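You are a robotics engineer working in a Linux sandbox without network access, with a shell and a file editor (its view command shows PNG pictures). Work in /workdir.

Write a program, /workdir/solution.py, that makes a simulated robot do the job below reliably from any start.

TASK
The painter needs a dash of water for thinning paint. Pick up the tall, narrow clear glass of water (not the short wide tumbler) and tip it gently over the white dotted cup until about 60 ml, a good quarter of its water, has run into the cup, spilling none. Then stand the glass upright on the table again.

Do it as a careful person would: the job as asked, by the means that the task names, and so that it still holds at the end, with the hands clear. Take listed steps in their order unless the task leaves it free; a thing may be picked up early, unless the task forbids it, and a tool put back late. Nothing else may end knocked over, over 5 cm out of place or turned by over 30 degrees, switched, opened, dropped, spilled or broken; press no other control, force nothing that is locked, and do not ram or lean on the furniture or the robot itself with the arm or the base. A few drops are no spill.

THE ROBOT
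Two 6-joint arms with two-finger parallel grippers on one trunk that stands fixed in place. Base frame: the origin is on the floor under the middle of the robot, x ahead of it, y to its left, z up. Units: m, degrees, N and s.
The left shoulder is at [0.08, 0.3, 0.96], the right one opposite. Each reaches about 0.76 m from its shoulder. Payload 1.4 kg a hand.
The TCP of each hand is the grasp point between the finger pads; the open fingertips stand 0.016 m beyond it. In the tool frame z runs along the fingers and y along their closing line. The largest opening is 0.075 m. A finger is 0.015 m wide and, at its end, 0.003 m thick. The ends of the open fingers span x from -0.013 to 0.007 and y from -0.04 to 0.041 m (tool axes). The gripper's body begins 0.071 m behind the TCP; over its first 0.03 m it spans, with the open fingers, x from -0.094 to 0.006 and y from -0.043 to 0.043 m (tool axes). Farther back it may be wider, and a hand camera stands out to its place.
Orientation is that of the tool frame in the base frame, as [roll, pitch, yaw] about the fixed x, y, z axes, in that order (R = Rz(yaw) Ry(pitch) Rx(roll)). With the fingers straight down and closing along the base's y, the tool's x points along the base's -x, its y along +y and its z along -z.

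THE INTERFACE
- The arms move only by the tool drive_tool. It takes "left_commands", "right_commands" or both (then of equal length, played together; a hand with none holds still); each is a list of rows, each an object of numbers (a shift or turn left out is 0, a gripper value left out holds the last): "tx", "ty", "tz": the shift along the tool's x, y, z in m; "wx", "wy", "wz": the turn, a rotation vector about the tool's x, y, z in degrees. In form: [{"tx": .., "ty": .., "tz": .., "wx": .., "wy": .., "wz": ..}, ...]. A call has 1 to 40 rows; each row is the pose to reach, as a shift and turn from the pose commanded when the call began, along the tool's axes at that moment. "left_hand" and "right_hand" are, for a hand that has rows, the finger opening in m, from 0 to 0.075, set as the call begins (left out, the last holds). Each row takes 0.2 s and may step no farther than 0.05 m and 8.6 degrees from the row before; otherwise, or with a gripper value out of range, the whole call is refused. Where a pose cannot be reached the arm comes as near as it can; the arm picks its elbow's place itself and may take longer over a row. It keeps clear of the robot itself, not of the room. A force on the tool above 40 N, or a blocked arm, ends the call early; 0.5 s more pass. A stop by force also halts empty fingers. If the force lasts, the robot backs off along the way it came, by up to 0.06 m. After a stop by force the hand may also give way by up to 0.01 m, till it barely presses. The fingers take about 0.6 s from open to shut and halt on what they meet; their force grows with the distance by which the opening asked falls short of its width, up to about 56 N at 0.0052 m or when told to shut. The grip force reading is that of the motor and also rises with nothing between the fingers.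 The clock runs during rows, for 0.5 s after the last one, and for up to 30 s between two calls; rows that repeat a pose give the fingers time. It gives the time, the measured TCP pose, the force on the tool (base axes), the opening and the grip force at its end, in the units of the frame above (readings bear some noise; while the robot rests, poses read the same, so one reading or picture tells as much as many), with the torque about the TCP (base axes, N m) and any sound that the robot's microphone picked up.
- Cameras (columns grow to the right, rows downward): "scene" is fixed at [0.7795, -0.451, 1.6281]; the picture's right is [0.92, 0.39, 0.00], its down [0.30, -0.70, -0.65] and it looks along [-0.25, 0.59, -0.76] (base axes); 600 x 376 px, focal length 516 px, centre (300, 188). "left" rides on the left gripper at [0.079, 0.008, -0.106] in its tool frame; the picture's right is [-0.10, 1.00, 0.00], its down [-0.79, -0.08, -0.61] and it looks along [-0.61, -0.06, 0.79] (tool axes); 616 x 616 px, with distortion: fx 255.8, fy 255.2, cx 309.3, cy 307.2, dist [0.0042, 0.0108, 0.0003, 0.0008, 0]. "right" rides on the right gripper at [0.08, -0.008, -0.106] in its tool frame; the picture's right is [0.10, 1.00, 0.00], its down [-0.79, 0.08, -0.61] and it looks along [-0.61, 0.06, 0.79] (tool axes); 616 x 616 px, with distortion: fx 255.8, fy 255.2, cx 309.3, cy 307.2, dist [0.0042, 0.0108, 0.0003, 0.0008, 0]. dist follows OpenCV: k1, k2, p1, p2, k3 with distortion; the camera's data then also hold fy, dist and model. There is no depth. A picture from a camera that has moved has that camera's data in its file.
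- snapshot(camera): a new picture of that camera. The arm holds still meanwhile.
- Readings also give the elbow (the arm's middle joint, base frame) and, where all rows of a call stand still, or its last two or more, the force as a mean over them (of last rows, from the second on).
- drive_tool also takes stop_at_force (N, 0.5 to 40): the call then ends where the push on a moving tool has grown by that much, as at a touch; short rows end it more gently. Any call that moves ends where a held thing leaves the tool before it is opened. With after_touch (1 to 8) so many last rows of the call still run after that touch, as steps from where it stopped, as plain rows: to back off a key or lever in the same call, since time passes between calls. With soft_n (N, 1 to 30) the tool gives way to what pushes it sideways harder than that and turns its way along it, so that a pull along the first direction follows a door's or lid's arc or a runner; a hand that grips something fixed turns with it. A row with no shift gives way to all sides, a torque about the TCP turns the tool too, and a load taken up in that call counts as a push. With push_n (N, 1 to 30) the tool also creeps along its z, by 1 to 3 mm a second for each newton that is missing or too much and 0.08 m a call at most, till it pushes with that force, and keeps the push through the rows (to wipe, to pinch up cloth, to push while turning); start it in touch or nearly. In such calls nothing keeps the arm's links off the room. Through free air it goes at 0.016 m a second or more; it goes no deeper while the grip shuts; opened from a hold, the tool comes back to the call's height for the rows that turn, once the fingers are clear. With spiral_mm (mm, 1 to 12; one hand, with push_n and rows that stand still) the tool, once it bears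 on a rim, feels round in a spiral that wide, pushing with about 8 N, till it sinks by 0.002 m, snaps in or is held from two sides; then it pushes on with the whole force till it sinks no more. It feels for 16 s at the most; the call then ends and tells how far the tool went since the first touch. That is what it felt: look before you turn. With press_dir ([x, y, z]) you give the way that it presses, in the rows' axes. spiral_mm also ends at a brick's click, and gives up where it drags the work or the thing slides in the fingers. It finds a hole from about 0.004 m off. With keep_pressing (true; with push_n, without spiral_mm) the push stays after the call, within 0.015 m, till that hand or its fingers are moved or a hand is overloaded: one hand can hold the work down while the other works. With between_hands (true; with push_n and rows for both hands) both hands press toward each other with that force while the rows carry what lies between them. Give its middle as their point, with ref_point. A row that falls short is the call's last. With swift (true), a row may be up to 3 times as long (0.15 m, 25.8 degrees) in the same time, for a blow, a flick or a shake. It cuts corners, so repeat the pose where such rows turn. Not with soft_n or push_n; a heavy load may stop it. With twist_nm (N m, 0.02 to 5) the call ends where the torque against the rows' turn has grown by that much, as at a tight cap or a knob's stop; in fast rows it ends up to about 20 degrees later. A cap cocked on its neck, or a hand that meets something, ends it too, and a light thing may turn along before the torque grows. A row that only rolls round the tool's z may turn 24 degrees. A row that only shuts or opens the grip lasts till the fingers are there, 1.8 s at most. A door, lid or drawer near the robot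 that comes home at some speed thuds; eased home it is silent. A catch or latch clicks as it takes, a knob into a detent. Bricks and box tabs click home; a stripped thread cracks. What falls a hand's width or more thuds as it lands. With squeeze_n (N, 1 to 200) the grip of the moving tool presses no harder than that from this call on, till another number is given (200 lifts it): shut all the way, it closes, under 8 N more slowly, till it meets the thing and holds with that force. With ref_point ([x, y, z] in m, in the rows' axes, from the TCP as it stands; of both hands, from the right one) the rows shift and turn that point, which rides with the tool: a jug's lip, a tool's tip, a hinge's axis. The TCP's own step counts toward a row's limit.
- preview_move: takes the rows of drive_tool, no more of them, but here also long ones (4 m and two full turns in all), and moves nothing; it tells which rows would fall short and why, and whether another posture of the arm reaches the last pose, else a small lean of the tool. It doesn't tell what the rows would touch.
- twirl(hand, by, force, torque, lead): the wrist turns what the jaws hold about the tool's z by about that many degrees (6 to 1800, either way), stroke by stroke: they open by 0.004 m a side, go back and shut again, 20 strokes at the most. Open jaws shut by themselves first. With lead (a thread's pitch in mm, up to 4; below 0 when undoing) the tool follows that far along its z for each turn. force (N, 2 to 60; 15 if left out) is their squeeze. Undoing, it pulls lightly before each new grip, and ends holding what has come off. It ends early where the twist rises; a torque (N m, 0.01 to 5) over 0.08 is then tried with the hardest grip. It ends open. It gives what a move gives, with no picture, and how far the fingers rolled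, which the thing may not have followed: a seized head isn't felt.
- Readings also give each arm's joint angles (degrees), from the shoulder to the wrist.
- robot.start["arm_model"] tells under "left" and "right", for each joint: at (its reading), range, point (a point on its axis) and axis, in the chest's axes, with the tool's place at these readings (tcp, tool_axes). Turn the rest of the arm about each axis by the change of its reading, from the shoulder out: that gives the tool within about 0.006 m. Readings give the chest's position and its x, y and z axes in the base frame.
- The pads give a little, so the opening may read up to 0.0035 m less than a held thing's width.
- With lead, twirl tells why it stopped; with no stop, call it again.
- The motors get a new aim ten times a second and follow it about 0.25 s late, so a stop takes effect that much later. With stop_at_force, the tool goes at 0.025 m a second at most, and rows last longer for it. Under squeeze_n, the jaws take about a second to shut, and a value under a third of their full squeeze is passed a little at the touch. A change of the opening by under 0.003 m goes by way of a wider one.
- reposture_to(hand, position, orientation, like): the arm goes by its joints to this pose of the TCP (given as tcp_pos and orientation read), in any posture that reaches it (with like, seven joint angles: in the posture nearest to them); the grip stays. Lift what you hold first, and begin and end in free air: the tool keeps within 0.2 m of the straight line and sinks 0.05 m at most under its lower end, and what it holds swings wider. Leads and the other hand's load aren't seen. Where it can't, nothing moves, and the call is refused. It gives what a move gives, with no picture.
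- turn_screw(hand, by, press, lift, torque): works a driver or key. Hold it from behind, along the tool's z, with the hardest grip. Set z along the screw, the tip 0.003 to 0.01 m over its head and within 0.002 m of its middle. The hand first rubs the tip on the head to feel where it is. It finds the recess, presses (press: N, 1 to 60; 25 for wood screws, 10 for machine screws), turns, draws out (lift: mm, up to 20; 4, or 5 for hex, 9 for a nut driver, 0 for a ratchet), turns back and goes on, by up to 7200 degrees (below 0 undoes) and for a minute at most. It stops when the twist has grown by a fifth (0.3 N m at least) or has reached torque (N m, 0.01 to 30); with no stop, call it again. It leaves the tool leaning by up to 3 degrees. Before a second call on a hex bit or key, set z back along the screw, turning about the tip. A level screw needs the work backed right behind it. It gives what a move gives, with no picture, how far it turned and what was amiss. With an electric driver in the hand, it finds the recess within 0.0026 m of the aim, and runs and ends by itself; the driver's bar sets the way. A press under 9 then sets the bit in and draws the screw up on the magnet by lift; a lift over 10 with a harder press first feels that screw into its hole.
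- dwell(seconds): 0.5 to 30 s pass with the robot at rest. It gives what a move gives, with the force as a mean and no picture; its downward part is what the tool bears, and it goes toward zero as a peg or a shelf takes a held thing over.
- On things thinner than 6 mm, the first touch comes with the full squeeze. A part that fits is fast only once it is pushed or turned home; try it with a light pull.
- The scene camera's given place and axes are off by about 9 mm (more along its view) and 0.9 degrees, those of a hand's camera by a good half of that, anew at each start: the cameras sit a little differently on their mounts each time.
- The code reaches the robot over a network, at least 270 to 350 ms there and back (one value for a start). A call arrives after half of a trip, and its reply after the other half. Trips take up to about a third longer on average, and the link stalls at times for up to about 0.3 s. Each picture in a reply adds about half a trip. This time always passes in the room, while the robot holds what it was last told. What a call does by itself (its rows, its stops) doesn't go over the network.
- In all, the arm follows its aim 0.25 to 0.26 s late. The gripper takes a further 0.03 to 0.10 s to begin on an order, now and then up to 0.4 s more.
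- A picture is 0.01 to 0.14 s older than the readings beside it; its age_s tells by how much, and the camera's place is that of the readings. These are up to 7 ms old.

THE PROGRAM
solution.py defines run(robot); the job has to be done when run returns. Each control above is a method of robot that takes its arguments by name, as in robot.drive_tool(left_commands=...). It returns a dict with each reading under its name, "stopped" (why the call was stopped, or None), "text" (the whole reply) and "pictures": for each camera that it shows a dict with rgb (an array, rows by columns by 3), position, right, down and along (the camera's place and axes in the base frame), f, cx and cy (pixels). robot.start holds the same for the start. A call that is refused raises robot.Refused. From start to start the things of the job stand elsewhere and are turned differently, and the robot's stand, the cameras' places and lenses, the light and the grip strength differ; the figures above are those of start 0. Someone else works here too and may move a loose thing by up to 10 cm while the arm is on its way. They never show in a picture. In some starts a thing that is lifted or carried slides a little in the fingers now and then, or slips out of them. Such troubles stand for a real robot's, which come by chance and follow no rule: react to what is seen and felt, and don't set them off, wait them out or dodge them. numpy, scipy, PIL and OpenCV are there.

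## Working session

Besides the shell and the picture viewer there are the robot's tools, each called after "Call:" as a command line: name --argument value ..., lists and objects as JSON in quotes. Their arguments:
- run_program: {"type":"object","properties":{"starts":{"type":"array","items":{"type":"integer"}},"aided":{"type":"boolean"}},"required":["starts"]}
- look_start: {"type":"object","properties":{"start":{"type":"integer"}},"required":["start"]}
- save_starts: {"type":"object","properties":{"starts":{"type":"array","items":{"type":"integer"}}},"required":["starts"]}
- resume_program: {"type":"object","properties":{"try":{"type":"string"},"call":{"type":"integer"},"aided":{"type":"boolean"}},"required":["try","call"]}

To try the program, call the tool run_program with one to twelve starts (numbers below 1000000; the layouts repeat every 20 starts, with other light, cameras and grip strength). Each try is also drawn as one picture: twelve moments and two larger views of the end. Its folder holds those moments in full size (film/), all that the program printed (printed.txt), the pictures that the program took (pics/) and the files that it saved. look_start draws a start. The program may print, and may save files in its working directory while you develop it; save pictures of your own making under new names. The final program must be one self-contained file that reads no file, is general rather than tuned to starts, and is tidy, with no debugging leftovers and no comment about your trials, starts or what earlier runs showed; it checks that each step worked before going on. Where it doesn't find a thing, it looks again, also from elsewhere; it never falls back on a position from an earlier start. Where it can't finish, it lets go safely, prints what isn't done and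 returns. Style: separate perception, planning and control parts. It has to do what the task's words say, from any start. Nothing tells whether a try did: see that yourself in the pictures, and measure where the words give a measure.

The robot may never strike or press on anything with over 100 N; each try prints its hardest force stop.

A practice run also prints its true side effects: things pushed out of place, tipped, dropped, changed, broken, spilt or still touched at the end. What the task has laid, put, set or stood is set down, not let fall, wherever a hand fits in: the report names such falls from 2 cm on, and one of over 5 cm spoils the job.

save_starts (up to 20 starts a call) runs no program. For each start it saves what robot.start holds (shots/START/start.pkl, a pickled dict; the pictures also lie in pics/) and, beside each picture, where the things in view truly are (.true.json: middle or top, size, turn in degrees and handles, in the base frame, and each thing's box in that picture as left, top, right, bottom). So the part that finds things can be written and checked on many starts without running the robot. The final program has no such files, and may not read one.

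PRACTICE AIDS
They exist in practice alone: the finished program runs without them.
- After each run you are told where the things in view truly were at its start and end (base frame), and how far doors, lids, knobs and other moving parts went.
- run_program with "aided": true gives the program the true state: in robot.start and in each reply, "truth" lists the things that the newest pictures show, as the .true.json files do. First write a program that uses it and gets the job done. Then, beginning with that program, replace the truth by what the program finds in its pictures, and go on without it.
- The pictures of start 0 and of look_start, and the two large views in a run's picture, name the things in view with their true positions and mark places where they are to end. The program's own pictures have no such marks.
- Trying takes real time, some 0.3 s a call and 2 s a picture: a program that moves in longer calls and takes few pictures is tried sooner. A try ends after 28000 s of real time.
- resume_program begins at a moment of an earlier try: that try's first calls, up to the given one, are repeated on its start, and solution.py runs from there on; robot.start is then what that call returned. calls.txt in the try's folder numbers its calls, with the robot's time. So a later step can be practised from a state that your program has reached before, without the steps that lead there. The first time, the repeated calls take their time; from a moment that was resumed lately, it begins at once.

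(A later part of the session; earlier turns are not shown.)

Call:
run_program --starts '[24,38]' --aided true

```text
start 24: the program ran to its end; ended at 111 s after 35 calls; force stops 0; side effects: none; picture: runs/009_start24/film.png
truly, at the start (base frame, m): tall glass middle [0.551, -0.029, 0.835], turned -97.0 degrees; dotted coffee cup middle [0.609, 0.207, 0.798], turned 19.0 degrees; painting table top [0.82, 0.2, 0.76], turned -90.0 degrees; title card middle [0.675, -0.375, 0.762], its own corners [[0.635, -0.313, 0.76], [0.639, -0.44, 0.76], [0.715, -0.437, 0.76], [0.711, -0.31, 0.76]], 100% lying open; eraser middle [0.7, -0.27, 0.766], turned -164.0 degrees; daisy sketch card middle [0.69, -0.185, 0.762], its own corners [[0.641, -0.144, 0.76], [0.634, -0.217, 0.76], [0.739, -0.226, 0.76], [0.745, -0.153, 0.76]], 100% lying open; plum paint marker middle [0.744, 0.263, 0.767], turned -125.0 degrees; white paint marker middle [0.758, 0.249, 0.768], turned -155.0 degrees; plum marker cap middle [0.763, 0.307, 0.769], turned -126.0 degrees; ink pad middle [0.71, -0.525, 0.768], turned -90.0 degrees; white marker cap middle [0.775, 0.294, 0.769], turned -155.0 degrees; blank watercolour card middle [0.7, 0.535, 0.761], its own corners [[0.645, 0.568, 0.76], [0.65, 0.495, 0.76], [0.755, 0.502, 0.76], [0.75, 0.576, 0.76]], 100% lying open; stained backing sheet middle [0.776, 0.23, 0.76], its own corners [[0.666, 0.335, 0.76], [0.644, 0.155, 0.761], [0.887, 0.125, 0.761], [0.909, 0.306, 0.76]], 100% lying open; drawing pencil middle [0.79, -0.33, 0.764], turned -78.0 degrees; dark blue marker cap middle [0.792, 0.378, 0.767], turned -37.0 degrees; pink marker cap middle [0.778, 0.161, 0.768], turned 147.0 degrees
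truly, at the end (base frame, m): tall glass middle [0.552, -0.028, 0.835], turned -92.0 degrees; dotted coffee cup middle [0.609, 0.207, 0.798], turned 19.0 degrees; painting table top [0.82, 0.2, 0.76], turned -90.0 degrees; paper test strip middle [0.762, 0.019, 0.761], its own corners [[0.749, 0.098, 0.76], [0.754, -0.06, 0.76], [0.776, -0.059, 0.76], [0.77, 0.098, 0.76]], 100% lying open; daisy sketch card middle [0.69, -0.185, 0.762], its own corners [[0.641, -0.144, 0.76], [0.634, -0.217, 0.76], [0.739, -0.226, 0.76], [0.745, -0.153, 0.76]], 100% lying open; pink marker cap middle [0.778, 0.161, 0.768], turned 147.0 degrees; plum paint marker middle [0.744, 0.263, 0.767], turned -125.0 degrees; white paint marker middle [0.758, 0.249, 0.768], turned -155.0 degrees; pink paint marker middle [0.806, 0.111, 0.766], turned -110.0 degrees; stained backing sheet middle [0.776, 0.23, 0.76], its own corners [[0.666, 0.335, 0.76], [0.644, 0.155, 0.761], [0.887, 0.125, 0.761], [0.909, 0.306, 0.76]], 100% lying open; title card middle [0.675, -0.375, 0.762], its own corners [[0.635, -0.313, 0.76], [0.639, -0.44, 0.76], [0.715, -0.437, 0.76], [0.711, -0.31, 0.76]], 100% lying open; yellow paint marker middle [0.843, 0.056, 0.767], turned -123.0 degrees; orange paint marker middle [0.848, 0.006, 0.767], turned -123.0 degrees; plum marker cap middle [0.763, 0.307, 0.769], turned -126.0 degrees; eraser middle [0.7, -0.27, 0.766], turned -164.0 degrees
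About 59 ml have left the glass.

start 38: the program ran to its end; ended at 199 s after 68 calls; force stops 0; side effects: none; picture: runs/009_start38/film.png
truly, at the start (base frame, m): tall glass middle [0.747, 0.027, 0.835], turned -158.0 degrees; dotted coffee cup middle [0.596, 0.25, 0.798], turned -66.0 degrees; painting table top [0.87, 0.25, 0.76], turned -90.0 degrees; title card middle [0.725, -0.325, 0.762], its own corners [[0.685, -0.263, 0.76], [0.689, -0.39, 0.76], [0.765, -0.387, 0.76], [0.761, -0.26, 0.76]], 100% lying open; eraser middle [0.75, -0.22, 0.766], turned -164.0 degrees; daisy sketch card middle [0.74, -0.135, 0.762], its own corners [[0.691, -0.094, 0.76], [0.684, -0.167, 0.76], [0.789, -0.176, 0.76], [0.795, -0.103, 0.76]], 100% lying open; ink pad middle [0.76, -0.475, 0.768], turned -90.0 degrees; plum paint marker middle [0.794, 0.313, 0.767], turned -125.0 degrees; white paint marker middle [0.808, 0.299, 0.768], turned -155.0 degrees; plum marker cap middle [0.813, 0.357, 0.769], turned -126.0 degrees; white marker cap middle [0.825, 0.344, 0.769], turned -155.0 degrees; stained backing sheet middle [0.826, 0.28, 0.76], its own corners [[0.716, 0.385, 0.76], [0.694, 0.205, 0.761], [0.937, 0.175, 0.761], [0.959, 0.356, 0.76]], 100% lying open
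truly, at the end (base frame, m): tall glass middle [0.637, 0.073, 0.835], turned -156.0 degrees; dotted coffee cup middle [0.596, 0.25, 0.798], turned -66.0 degrees; painting table top [0.87, 0.25, 0.76], turned -90.0 degrees; paper test strip middle [0.812, 0.069, 0.761], its own corners [[0.799, 0.148, 0.76], [0.804, -0.01, 0.76], [0.826, -0.009, 0.76], [0.82, 0.148, 0.76]], 100% lying open; pink marker cap middle [0.828, 0.211, 0.768], turned 147.0 degrees; plum paint marker middle [0.794, 0.313, 0.767], turned -125.0 degrees; white paint marker middle [0.808, 0.299, 0.768], turned -155.0 degrees; pink paint marker middle [0.856, 0.161, 0.766], turned -110.0 degrees; daisy sketch card middle [0.74, -0.135, 0.762], its own corners [[0.691, -0.094, 0.76], [0.684, -0.167, 0.76], [0.789, -0.176, 0.76], [0.795, -0.103, 0.76]], 100% lying open; stained backing sheet middle [0.826, 0.28, 0.76], its own corners [[0.716, 0.385, 0.76], [0.694, 0.205, 0.761], [0.937, 0.175, 0.761], [0.959, 0.356, 0.76]], 100% lying open; plum marker cap middle [0.813, 0.357, 0.769], turned -126.0 degrees; yellow paint marker middle [0.893, 0.106, 0.767], turned -123.0 degrees; white marker cap middle [0.825, 0.344, 0.769], turned -155.0 degrees; flower painting middle [0.868, 0.284, 0.762], its own corners [[0.789, 0.342, 0.761], [0.789, 0.226, 0.761], [0.948, 0.226, 0.763], [0.947, 0.342, 0.766]], 100% lying open; orange paint marker middle [0.898, 0.056, 0.767], turned -123.0 degrees; red paint marker middle [0.925, 0.125, 0.767], turned -126.0 degrees
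the left arm was stopped: stopped in row 7 (left hand): the arm was blocked; the commanded pose is now the measured one
Trouble: the left arm was stopped: stopped in row 17 (left hand): the arm was blocked; the commanded pose is now the measured one.
About 71 ml have left the glass.
```

```bash
cd /workdir; wc -l dev/p[0-4]*.py; cat runs/009_start24/trace.txt | cut -c1-130; echo; grep -v -e fit_glass -e water_level -e find_ runs/009_start38/trace.txt | sed -n '14,200p' | cut -c1-120 | head -70
```

```text
  123 dev/p0_head.py
   95 dev/p1a_old.py
  104 dev/p1a_pic.py
  217 dev/p1b_see.py
  206 dev/p2_old.py
  218 dev/p2_plan.py
  138 dev/p3_arm.py
   86 dev/p3_old.py
  301 dev/p4_job.py
 1488 total
survey
  pic 0 scene  tall 551,-29,835 0 dott 609,207,798 0
    find_glass 0.51 558,-40,760
    find_cup 0.60 611,208,760 h263
approach
    plan_job 0.60 left h0.082 yaw -34 cost 2.7
  move 18 t 14.8 W 0.0 gap 5 err 0,0,-2 dq 1,3,2,-6,6,4 w 0.075 
  pic 1 scene  tall 551,-29,835 0 dott 609,207,798 0
    find_glass 0.49 558,-39,760
    find_cup 0.59 611,208,760 h263
  pic 2 left off 0,0,0,0,0,0 tall 551,-29,835 0 dott 609,207,798 0
    mount_error 0.74 2,2,1
    fit_glass 0.57 s0.57 d -10,-2,9 lean [-1.6  0.8] tilt 1.8 foot 550,-38,770
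  move 7 t 25.8 W 0.0 gap 6 err 1,0,-1 dq -2,3,-1,-3,-6,-1 w 0.075 
  pic 3 left off 0,1,1,13,3,-7 tall 551,-29,835 0 dott 609,207,798 0
    fit_glass 0.52 s0.52 d 2,3,0 lean [0.7 0.3] tilt 0.8 foot 547,-29,760
    water_level 0.66 96.5
  move 4 t 30.4 W 0.0 gap 4 err 0,2,-1 dq -2,-2,-1,9,-2,-4 w 0.075 
  pic 4 left off 0,0,1,10,0,-10 tall 551,-29,835 0 dott 609,207,798 0
    fit_glass 0.57 s0.57 d 0,1,0 lean [0.4 0. ] tilt 0.4 foot 548,-30,763
    water_level 0.57 96.8
  move 5 t 36.0 W 0.0 gap 6 err -1,2,1 dq -1,-4,6,-2,1,-1 w 0.075 
  pic 5 left off 0,0,1,9,0,-11 tall 551,-29,835 0 dott 609,207,798 0
    fit_glass 0.56 s0.56 d 0,-1,1 lean [-0.   0.1] tilt 0.1 foot 549,-31,765
    water_level 0.68 96.4
pick_up
  pic 6 left off 0,0,1,7,2,-10 tall 552,-28,835 0 dott 609,207,798 0
    fit_glass 0.58 s0.58 d 0,0,-1 lean [-0.4  0.1] tilt 0.4 foot 551,-31,765
  move 8 t 46.6 W 5.0 gap 52 err -1,0,-2 dq 1,1,1,0,2,0 w 0.0617 
  pic 7 left off 0,0,1,7,2,-10 tall 551,-28,861 1 dott 609,207,798 0
    fit_glass 0.60 s0.60 d 0,0,0 lean [-0.3  0. ] tilt 0.1 foot 550,-31,794
take_aim
  pic 8 scene  tall 551,-28,861 1 dott 609,207,798 0
    find_cup 0.59 611,208,760 h262
carry_to
  move 11 t 55.6 W 5.0 gap 38 err -1,-1,4 dq 0,-6,0,5,-2,1 w 0.0617 
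  pic 9 left off 0,0,1,7,2,-10 tall 582,80,869 1 dott 609,207,798 0
    fit_glass 0.54 s0.54 d 0,0,0 lean [-0.1  0.2] tilt 0.5 foot 582,80,800
  pic 10 scene  tall 582,80,869 1 dott 609,207,798 0
    find_cup 0.41 611,200,760 h274
tilt_to 35.0
  move 12 t 65.8 W 5.0 gap 50 err -1,-3,-2 dq 4,4,0,-6,3,0 w 0.0617 
  pic 11 left off 0,0,1,7,2,-10 tall 582,86,880 35 dott 609,207,798 0
    fit_glass 0.56 s0.56 d 0,0,0 lean [-0.4 -0.1] tilt 34.7 foot 577,46,823
    fit_cup 0.51 d 6,6,-2
tilt_to 52.0
  move 6 t 71.6 W 5.0 gap 47 err 1,1,1 dq -1,-1,-4,6,0,-1 w 0.0617 
  pic 12 left off 0,0,1,7,2,-10 tall 592,115,892 52 dott 609,207,798 0
    fit_glass 0.52 s0.52 d -1,0,1 lean [-0.1 -0.1] tilt 51.9 foot 583,60,849
    fit_cup 0.58 d -1,0,-1
tip
  move 25 t 81.3 W 4.4 gap 42 err 1,4,0 dq -4,0,1,-2,1,-1 w 0.0617 
tilt_to 0.0
  move 14 t 85.7 W 4.4 gap 35 err 0,-2,0 dq 1,0,-2,3,-4,1 w 0.0614 
  pic 13 left off 0,0,1,7,2,-10 tall 587,87,862 1 dott 609,207,798 0
    fit_glass 0.54 s0.55 d -1,0,-1 lean [-0.6 -0.3] tilt 0.5 foot 586,87,793
    water_level 0.58 75.3
put_down
tilt_to 0.0
carry_to
  move 10 t 92.1 W 4.4 gap 43 err -1,0,-1 dq 0,-1,2,0,-2,2 w 0.061 
  pic 14 left off 0,0,1,7,2,-10 tall 550,-28,863 1 dott 609,207,798 0
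    fit_glass 0.58 s0.58 d -1,0,0 lean [-0.1 -0.1] tilt 0.1 foot 549,-30,795
  move 11 t 97.6 W 0.0 gap 6 err 1,1,0 dq -1,1,4,-10,0,0 w 0.061 
check_standing
  pic 15 left off 0,0,1,7,2,-10 tall 552,-29,835 0 dott 609,207,798 0
    fit_glass 0.58 s0.58 d 0,0,0 lean [ 0.3 -0.1] tilt 0.3 foot 551,-30,766
let_go
  move 9 t 105.5 W 0.0 gap 7 err 0,1,-1 dq -1,1,1,0,-2,-2 w 0.075 
  pic 16 left off 0,0,1,7,2,-10 tall 552,-28,835 0 dott 609,207,798 0
    fit_glass 0.56 s0.56 d -1,0,-1 lean [-0.2 -0. ] tilt 0.2 foot 551,-30,765
    water_level 0.77 75.0
  move 6 t 111.2 W 0.0 gap 9 err -1,1,-1 dq -1,-1,2,1,0,0 w 0.075 

  pic 5 left off 0,1,2,24,-19,-38 tall 747,27,835 0 dott 596,250,798 0
  move 5 t 39.9 W 0.0 gap 8 err 0,0,-1 dq 0,0,-2,5,-1,-2 w 0.075 
  pic 6 left off 0,1,2,22,5,-35 tall 747,27,835 0 dott 596,250,798 0
pick_up
  pic 7 left off 0,1,2,21,5,-34 tall 747,27,835 0 dott 596,250,798 0
  move 14 t 53.1 W 5.0 gap 0 err -11,3,-28 dq 0,11,8,30,-2,3 w 0.061 stopped in row 17 (left hand): the arm was blocked;
put_down
tilt_to 0.0
carry_to
  move 3 t 55.9 W 5.0 gap 0 err -12,4,-27 dq 1,8,15,21,1,-2 w 0.0614 stopped in row 7 (left hand): the arm was blocked; 
let_go
  move 10 t 60.8 W 0.0 gap 24 err 12,-5,27 dq 0,10,-3,-85,1,0 w 0.075 
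  pic 8 left off 0,1,2,21,5,-34 tall 637,72,835 0 dott 596,250,798 0
  move 7 t 66.8 W 0.0 gap 15 err 2,-2,18 dq 0,-26,40,-78,-3,2 w 0.075 
survey
  pic 9 scene  tall 637,72,835 0 dott 596,250,798 0
approach
    plan_job 0.53 left h0.082 yaw -22 cost 2.5
  move 18 t 78.0 W 0.0 gap 5 err 0,1,-1 dq 1,2,2,-3,4,1 w 0.075 
  pic 10 scene  tall 637,72,835 0 dott 596,250,798 0
  pic 11 left off 0,1,2,20,-2,-37 tall 637,72,835 0 dott 596,250,798 0
    mount_error 0.65 0,0,0
  move 8 t 86.2 W 0.0 gap 3 err 2,1,2 dq -2,0,-1,-5,1,1 w 0.075 
  pic 12 left off 0,1,2,20,-15,-39 tall 637,72,835 0 dott 596,250,798 0
  move 4 t 90.3 W 0.0 gap 5 err -2,1,-2 dq -1,-1,2,7,-2,0 w 0.075 
  pic 13 left off 0,1,1,19,-14,-38 tall 637,72,835 0 dott 596,250,798 0
  move 5 t 94.7 W 0.0 gap 6 err -1,0,-1 dq 1,-1,1,2,1,-1 w 0.075 
  pic 14 left off 0,1,1,19,-3,-32 tall 637,72,835 0 dott 596,250,798 0
pick_up
  pic 15 left off 0,1,1,17,7,-30 tall 637,73,835 0 dott 596,250,798 0
  move 8 t 104.6 W 5.0 gap 52 err 0,-1,-2 dq 0,3,-3,1,-4,-2 w 0.061 
  pic 16 left off 0,1,1,17,7,-30 tall 637,72,861 1 dott 596,250,798 0
take_aim
  pic 17 scene  tall 637,72,861 1 dott 596,250,798 0
carry_to
  move 9 t 112.5 W 5.0 gap 44 err -2,0,-3 dq 0,2,3,-1,-1,-1 w 0.061 
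  pic 18 left off 0,1,1,17,7,-30 tall 600,124,860 2 dott 596,250,798 0
  pic 19 scene  tall 600,124,860 2 dott 596,250,798 0
tilt_to 35.0
  move 12 t 120.7 W 5.0 gap 49 err 1,0,1 dq 1,2,-3,0,3,1 w 0.061 
  pic 20 left off 0,1,1,17,7,-30 tall 600,129,881 34 dott 596,250,798 0
    fit_cup 0.49 d 3,2,-2
tilt_to 52.0
  move 6 t 126.3 W 5.0 gap 46 err 0,0,3 dq 1,-4,0,2,2,2 w 0.061 
  pic 21 left off 0,1,1,17,7,-30 tall 603,152,891 52 dott 596,250,798 0
    fit_cup 0.58 d -3,-4,0
tip
  move 25 t 135.5 W 4.4 gap 42 err -1,1,-1 dq -1,-1,1,2,-2,-3 w 0.061 
tilt_to 0.0
  move 14 t 139.7 W 4.4 gap 36 err -1,-1,-2 dq 0,0,2,-1,-4,-1 w 0.061 
  pic 22 left off 0,1,1,17,7,-30 tall 601,123,860 2 dott 596,250,798 0
take_aim
  pic 23 scene  tall 601,123,860 2 dott 596,250,798 0
carry_to
  move 1 t 146.4 W 4.4 gap 39 err -1,0,-3 dq 1,3,0,2,1,-1 w 0.061 
  pic 24 left off 0,1,1,17,7,-30 tall 600,124,858 2 dott 596,250,798 0
  pic 25 scene  tall 600,124,858 2 dott 596,250,798 0
tilt_to 35.0
  move 12 t 155.6 W 4.4 gap 44 err 0,1,0 dq 0,0,-1,2,2,1 w 0.061 
  pic 26 left off 0,1,1,17,7,-30 tall 599,129,879 35 dott 596,250,798 0
    fit_cup 0.51 d 1,2,0
tilt_to 52.0
  move 6 t 161.9 W 4.4 gap 43 err 0,0,1 dq 2,-1,2,-3,4,0 w 0.061 
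  pic 27 left off 0,1,1,17,7,-30 tall 600,152,888 52 dott 596,250,798 0
    fit_cup 0.56 d -1,-2,0
tip
  move 26 t 171.7 W 4.4 gap 43 err 1,1,1 dq -1,0,-1,-2,-2,-1 w 0.061 
tilt_to 0.0
  move 15 t 176.1 W 4.4 gap 33 err 0,-1,4 dq -1,-5,0,4,-4,3 w 0.061 
  pic 28 left off 0,1,1,17,7,-30 tall 602,123,866 2 dott 596,250,798 0
```

```bash
cd /workdir/dev; wc -l p*.py; cat p0_head.py p2_plan.py
```

```text
  123 p0_head.py
   95 p1a_old.py
  104 p1a_pic.py
  217 p1b_see.py
  206 p2_old.py
  218 p2_plan.py
  138 p3_arm.py
   86 p3_old.py
  301 p4_job.py
 1488 total
"""Pour about 60 ml of water from the tall glass into the dotted cup and stand the glass back.

Parts: geometry, perception (pictures to places and water levels), planning (kinematics,
clearance, choice of grasp and pour) and control (moving the soft arms, the job's steps).
Lengths are in m, angles in degrees, volumes in ml.
"""
from dataclasses import dataclass

import cv2
import numpy as np
from scipy.optimize import brentq, least_squares
from scipy.spatial.transform import Rotation

# ---------------------------------------------------------------- the things

TABLE_Z = 0.76
WANTED_ML = 60.0

GLASS_HEIGHT = 0.150
GLASS_FOOT_RADIUS = 0.0297
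GLASS_RIM_RADIUS = 0.0316
GLASS_BASE = 0.0137  # thickness of its bottom
GLASS_WALL = 0.0012
FULL_LEVEL = 0.097   # level at which the glass holds four helpings, nearly
GLASS_WEIGHT = 2.85   # N, empty
GLASS_BALANCE = 0.058  # height of its centre of mass
WATER_INDEX = 1.33

CUP_HEIGHT = 0.076
CUP_RADIUS = 0.050
CUP_PROFILE = np.polyfit((0.008, 0.020, 0.035, 0.050, 0.068),  # radius of its wall by height
                         (0.032, 0.0358, 0.042, 0.0446, 0.0459), 3)

# ------------------------------------------------------------------ geometry

X_AXIS, Y_AXIS, Z_AXIS = np.eye(3)


def turn(axis, degrees):
    """Rotation matrix (or a stack of them) about a unit axis."""
    return Rotation.from_rotvec(np.multiply.outer(degrees, axis), degrees=True).as_matrix()


def rotvec(rotation):
    return Rotation.from_matrix(rotation).as_rotvec(degrees=True)


def pose(rotation=np.eye(3), position=(0.0, 0.0, 0.0)):
    """4 x 4 pose (or a stack of them)."""
    rotation, position = np.asarray(rotation, float), np.asarray(position, float)
    out = np.zeros(np.broadcast_shapes(rotation.shape[:-2], position.shape[:-1]) + (4, 4))
    out[..., :3, :3], out[..., :3, 3], out[..., 3, 3] = rotation, position, 1.0
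    return out


def carry(frame, points):
    """Points given in a frame (or a stack of frames), expressed in its parent."""
    return points @ np.swapaxes(frame[..., :3, :3], -1, -2) + frame[..., None, :3, 3]


def unit(vectors):
    return vectors / np.maximum(np.linalg.norm(vectors, axis=-1, keepdims=True), 1e-12)


def heading(degrees):
    a = np.radians(degrees)
    return np.stack([np.cos(a), np.sin(a), np.zeros_like(a)], -1)


def bearing(vector):
    return np.degrees(np.arctan2(vector[..., 1], vector[..., 0]))


def nearest_rotation(matrix):
    u, _, v = np.linalg.svd(matrix)
    return u @ v


def between(start, end, step, swing):
    """Poses along the straight way from start (left out) to end."""
    shift = end[:3, 3] - start[:3, 3]
    spin = rotvec(end[:3, :3] @ start[:3, :3].T)
    count = int(np.ceil(max(np.linalg.norm(shift) / step, np.linalg.norm(spin) / swing, 1)))
    share = np.arange(1, count + 1) / count
    return pose(turn(spin, share) @ start[:3, :3], start[:3, 3] + np.outer(share, shift))


def glass_radius(height):
    return GLASS_FOOT_RADIUS + (GLASS_RIM_RADIUS - GLASS_FOOT_RADIUS) * height / GLASS_HEIGHT


def inner_radius(height):
    return glass_radius(height) - GLASS_WALL


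def upright(foot, yaw):
    """Pose of a standing thing: origin in the middle of its foot, z up, x on this bearing."""
    return pose(turn(Z_AXIS, yaw), foot)


def water_ml(level, tilt=0.0):
    """Water in the glass when it stands at this level on the side toward which the glass tips."""
    radius = inner_radius((level + GLASS_BASE) / 2)
    across = np.linspace(-radius, radius, 401)
    depth = np.maximum(level - GLASS_BASE - (radius - across) * np.tan(np.radians(tilt)), 0)
    return 1e6 * (depth * 2 * np.sqrt(np.abs(radius ** 2 - across ** 2))).sum() * radius / 200


def level_of(millilitres):
    return brentq(lambda level: water_ml(level) - millilitres, GLASS_BASE, GLASS_HEIGHT)


def brim_tilt(millilitres):
    """Tilt at which this much water reaches the lip."""
    return brentq(lambda tilt: water_ml(GLASS_HEIGHT, tilt) - millilitres, 0.0, 89.0)


@dataclass
class Cup:
    foot: np.ndarray
    handle: float  # bearing


# ------------------------------------------------------------------ planning

class Chain:
    """Kinematics of one arm, on stacks of joint vectors."""

    STIFFNESS = np.array([80.0, 80.0, 80.0, 10.0, 10.0, 10.0])  # N m / rad
    SIDE_POSTURE = np.array([0.0, 50.0, 90.0, -30.0, 90.0, 0.0])

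    def __init__(self, start, hand):
        model = start["arm_model"][hand]
        chest = pose(np.array(start["chest axes"]).T, start["chest position"])
        self.joints = [i for i, axis in enumerate(model["axis"]) if any(axis)]
        self.home = np.array(model["at"])[self.joints]
        self.limits = np.array(model["range"])[self.joints]
        self.axes = unit(np.array(model["axis"])[self.joints] @ chest[:3, :3].T)
        self.points = carry(chest, np.array(model["point"])[self.joints])
        self.tool = chest @ pose(nearest_rotation(np.array(model["tool_axes"]).T), model["tcp"])

    def forward(self, q):
        """Tool poses, with each joint's axis and a point on it."""
        frame, axes, points = pose(position=np.zeros((len(q), 3))), [], []
        for axis, point, angle in zip(self.axes, self.points, (q - self.home).T):
            axes.append(frame[:, :3, :3] @ axis)
            points.append(carry(frame, point[None])[:, 0])
            spin = turn(axis, angle)
            frame = frame @ pose(spin, point - spin @ point)
        return frame @ self.tool, np.stack(axes, 1), np.stack(points, 1)

    def inverse(self, tools, seed=None):
        """Joint vectors for tool poses, and whether each pose is reached."""
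        q = np.tile(self.SIDE_POSTURE if seed is None else seed, (len(tools), 1))
        if seed is None:
            q[:, 0] = bearing(tools[:, :3, 3] - self.points[0]) * self.axes[0, 2]
        for _ in range(30):
            now, axes, points = self.forward(q)
            spin = np.radians(rotvec(tools[:, :3, :3] @ np.swapaxes(now[:, :3, :3], 1, 2)))
            error = np.hstack([tools[:, :3, 3] - now[:, :3, 3], 0.2 * spin])
            miss = np.linalg.norm(error, axis=1)
            if miss.max() < 1e-4:
                break
            jac = np.concatenate([np.cross(axes, now[:, None, :3, 3] - points), 0.2 * axes], 2)
            step = np.linalg.solve(jac @ np.swapaxes(jac, 1, 2) + 3e-5 * np.eye(6),
                                   jac @ error[..., None])[..., 0]
            step = np.degrees(step)
            step *= 15 / np.maximum(np.abs(step).max(1, keepdims=True), 15)
            q = np.clip(q + step, *self.limits.T)
        return q, miss < 1e-3

    def sag(self, q, weight, centre):
        """How far the joints give way under a weight (N) at a point of the tool frame."""
        tools, axes, points = self.forward(q)
        lever = np.cross(axes, carry(tools, centre[None]) - points)[..., 2]
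        return np.degrees(-lever * np.reshape(weight, (-1, 1)) / self.STIFFNESS)

    def freedom(self, q):
        """Degrees left to the nearest joint limit or to the stretched elbow."""
        _, _, points = self.forward(q)
        upper, fore = unit(points[:, 2] - points[:, 1]), unit(points[:, 3] - points[:, 2])
        bend = np.degrees(np.arccos(np.clip((upper * fore).sum(1), -1, 1)))
        margin = np.minimum(q - self.limits[:, 0], self.limits[:, 1] - q).min(1)
        return np.minimum(margin, bend - 5)


# Balls (x, y, z, radius) that cover the hand, in the tool frame.
HAND_BALLS = np.array(
    [(x, side * y, z, r) for side in (-1, 1) for x, y, z, r in (
        (-0.003, 0.038, 0.008, 0.008), (-0.005, 0.040, -0.012, 0.010),
        (-0.006, 0.043, -0.034, 0.012), (-0.003, 0.052, -0.058, 0.011),
        (-0.028, 0.042, -0.058, 0.013), (-0.012, 0.026, -0.087, 0.020),
        (-0.044, 0.026, -0.087, 0.020), (-0.076, 0.026, -0.087, 0.020))]
    + [(-0.044, 0.0, -0.125, 0.040), (0.015, 0.0, -0.120, 0.012),
       (0.045, 0.0, -0.115, 0.012), (0.082, 0.0, -0.112, 0.021)])
GLASS_BALLS = np.array([(0.0, 0.0, z, glass_radius(z)) for z in np.linspace(0.03, 0.12, 7)]
                       + [(*(glass_radius(z) - 0.006) * heading(a)[:2], z, 0.006)
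                          for z in (0.005, 0.132, 0.145) for a in np.arange(0.0, 360, 30)])


def arm_balls(chain, q):
    """Centres and radii of balls that cover the hand, the wrist and the forearm."""
    tools, _, points = chain.forward(q)
    links = np.stack([points[:, 4], points[:, 3], 0.7 * points[:, 3] + 0.3 * points[:, 2]], 1)
    return (np.concatenate([carry(tools, HAND_BALLS[:, :3]), links], 1),
            np.r_[HAND_BALLS[:, 3], 0.05, 0.045, 0.04])


def gap_to_column(centres, radii, foot, radius, height):
    """Least gap between balls and an upright cylinder."""
    out = np.linalg.norm(centres[..., :2] - foot[:2], axis=-1) - radius
    over = centres[..., 2] - foot[2] - height
    gap = np.hypot(np.maximum(out, 0), np.maximum(over, 0)) + np.minimum(np.maximum(out, over), 0)
    return (gap - radii).min(-1)


def gap_to_cup(cup, centres, radii):
    handle = cup.foot + 0.064 * heading(cup.handle)
    return np.minimum(gap_to_column(centres, radii, cup.foot, CUP_RADIUS + 0.002, CUP_HEIGHT),
                      gap_to_column(centres, radii, handle, 0.02, 0.072))


def side_grip(pitch, height):
    """Pose of the tool in the glass's frame: fingers level across it, camera underneath."""
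    return pose(turn(Y_AXIS, 90.0 + pitch), (0.003, 0.0, height))


GRIPS = [side_grip(*grip) for grip in ((20, 0.082), (15, 0.089), (10, 0.096), (5, 0.103))]
FIRST_LOOK = pose(turn(Y_AXIS, 122.0), (-0.145, 0.0, 0.160))  # in the glass's frame
STAND_OFFS = (0.10, 0.055, 0.0)
CARRY_HEIGHT = 0.03


def backed_off(grip, distance):
    return pose(position=(-distance, 0.0, distance / 20)) @ grip


def raised(frame, height):
    return pose(position=height * Z_AXIS) @ frame


@dataclass
class Pour:
    direction: float  # bearing in which the glass tips
    spin: float       # turn of the glass's frame about its own axis, from that bearing
    rise: float       # height of the lip over the cup's rim

    def poses(self, cup, tilts):
        """Poses of the glass that bring its lip over the cup as it tips."""
        tilts = np.asarray(tilts, float)
        back = np.interp(tilts, (0, 30, 45, 56, 62), (0.105, 0.068, 0.042, 0.022, 0.013))
        low = CUP_HEIGHT + self.rise
        height = np.interp(tilts, (0, 45, 56, 62, 70),
                           (GLASS_HEIGHT + CARRY_HEIGHT, low + 0.028, low + 0.014, low + 0.007, low))
        lip = cup.foot - np.outer(back, heading(self.direction)) + np.outer(height, Z_AXIS)
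        lean = turn(Z_AXIS, self.direction) @ turn(Y_AXIS, tilts)
        return pose(lean @ turn(Z_AXIS, self.spin),
                    lip - lean @ (GLASS_RIM_RADIUS, 0.0, GLASS_HEIGHT))


@dataclass
class Plan:
    hand: str
    grip: np.ndarray
    yaw: float
    cost: float


def shortfall(value, wanted):
    return np.maximum(1 - value / wanted, 0)


def room(chain, grip, glasses, cup):
    """For poses of the held glass: the arm's joints, its freedom and the gaps to cup and table."""
    q, reached = chain.inverse(glasses @ grip)
    centres, radii = arm_balls(chain, q)
    cup_gap = np.minimum(gap_to_cup(cup, centres, radii),
                         gap_to_cup(cup, carry(glasses, GLASS_BALLS[:, :3]), GLASS_BALLS[:, 3]))
    table_gap = (centres[..., 2] - radii).min(1) - cup.foot[2]
    return q, np.where(reached, chain.freedom(q), -1.0), cup_gap, table_gap


def plan_pour(chain, grip, cup, glass_foot):
    """The best way to tip the glass over the cup with this grip, and its cost."""
    tilts = (0, 20, 40, 56, 62, 68, 76)
    outward = bearing(cup.foot - chain.points[0])
    pours = [Pour(outward + side * (spin + swing), -side * spin, rise)
             for side in (-1, 1) for swing in range(-45, 46, 15) for spin in (65, 75, 90)
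             for rise in (0.035, 0.045, 0.056)]
    glasses = np.concatenate([pour.poses(cup, tilts) for pour in pours])
    q, freedom, cup_gap, table_gap = room(chain, grip, glasses, cup)
    sagged = chain.forward(q + chain.sag(q, 5.0, np.zeros(3)))[0]
    sag = np.linalg.norm((sagged - glasses @ grip)[:, :3, 3], axis=1)
    risk = (6 * shortfall(cup_gap, 0.02) + 4 * shortfall(table_gap, 0.02)
            + 3 * shortfall(freedom, 35.0) + np.abs(q[:, 4] - 90) / 100
            + 120 * np.maximum(sag - 0.06, 0))
    risk[(freedom < 6) | (cup_gap < 0.006) | (table_gap < 0.008)] = np.inf
    way = np.linalg.norm(glasses[::len(tilts), :2, 3] - glass_foot[:2], axis=1)
    cost = risk.reshape(len(pours), -1).max(1) + 5 * way + [
        30 * pour.rise + abs(abs(pour.spin) - 70) / 40 for pour in pours]
    best = int(np.argmin(cost))
    return pours[best], cost[best]


def plan_approach(chain, grip, glass_foot, cup):
    """The best bearing on which to come at the glass (or leave it) with this grip, and its cost."""
    swings = np.arange(-50.0, 51, 10)
    yaws = bearing(glass_foot - chain.points[0]) + swings
    ways = np.array([FIRST_LOOK, raised(grip, CARRY_HEIGHT)]
                    + [backed_off(grip, distance) for distance in STAND_OFFS])
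    q, reached = chain.inverse((upright(glass_foot, yaws)[:, None] @ ways).reshape(-1, 4, 4))
    cup_gap, freedom = gap_to_cup(cup, *arm_balls(chain, q)), chain.freedom(q)
    risk = 5 * shortfall(cup_gap, 0.04) + 3 * shortfall(freedom, 35.0)
    risk[~reached | (freedom < 4) | (cup_gap < 0.008)] = np.inf
    cost = risk.reshape(len(yaws), -1).max(1) + np.abs(swings) / 50
    best = int(np.argmin(cost))
    return yaws[best], cost[best]


def plan_carry(chain, grip, start, end, cup):
    """Poses of the upright glass from start to end: straight, or over the cup if that is in the way."""
    straight = between(start, end, 0.015, 4.0)
    gaps = room(chain, grip, straight, cup)[2]
    if gaps.min() >= min(0.015, gaps[0], gaps[-1]) - 0.002:
        return straight
    corners = [start, raised(start, CUP_HEIGHT), raised(end, CUP_HEIGHT), end]
    return np.concatenate([between(a, b, 0.02, 5.0) for a, b in zip(corners, corners[1:])])


def plan_job(chains, glass_foot, cup):
    """The arm, grip and approach that leave the most room for the whole job, or None."""
    plans = []
    for hand, chain in chains.items():
        for rank, grip in enumerate(GRIPS):
            yaw, cost = plan_approach(chain, grip, glass_foot, cup)
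            if np.isfinite(cost):
                cost += plan_pour(chain, grip, cup, glass_foot)[1] + 0.4 * rank
                plans.append(Plan(hand, grip, yaw, cost))
    return min((p for p in plans if np.isfinite(p.cost)), key=lambda p: p.cost, default=None)
```

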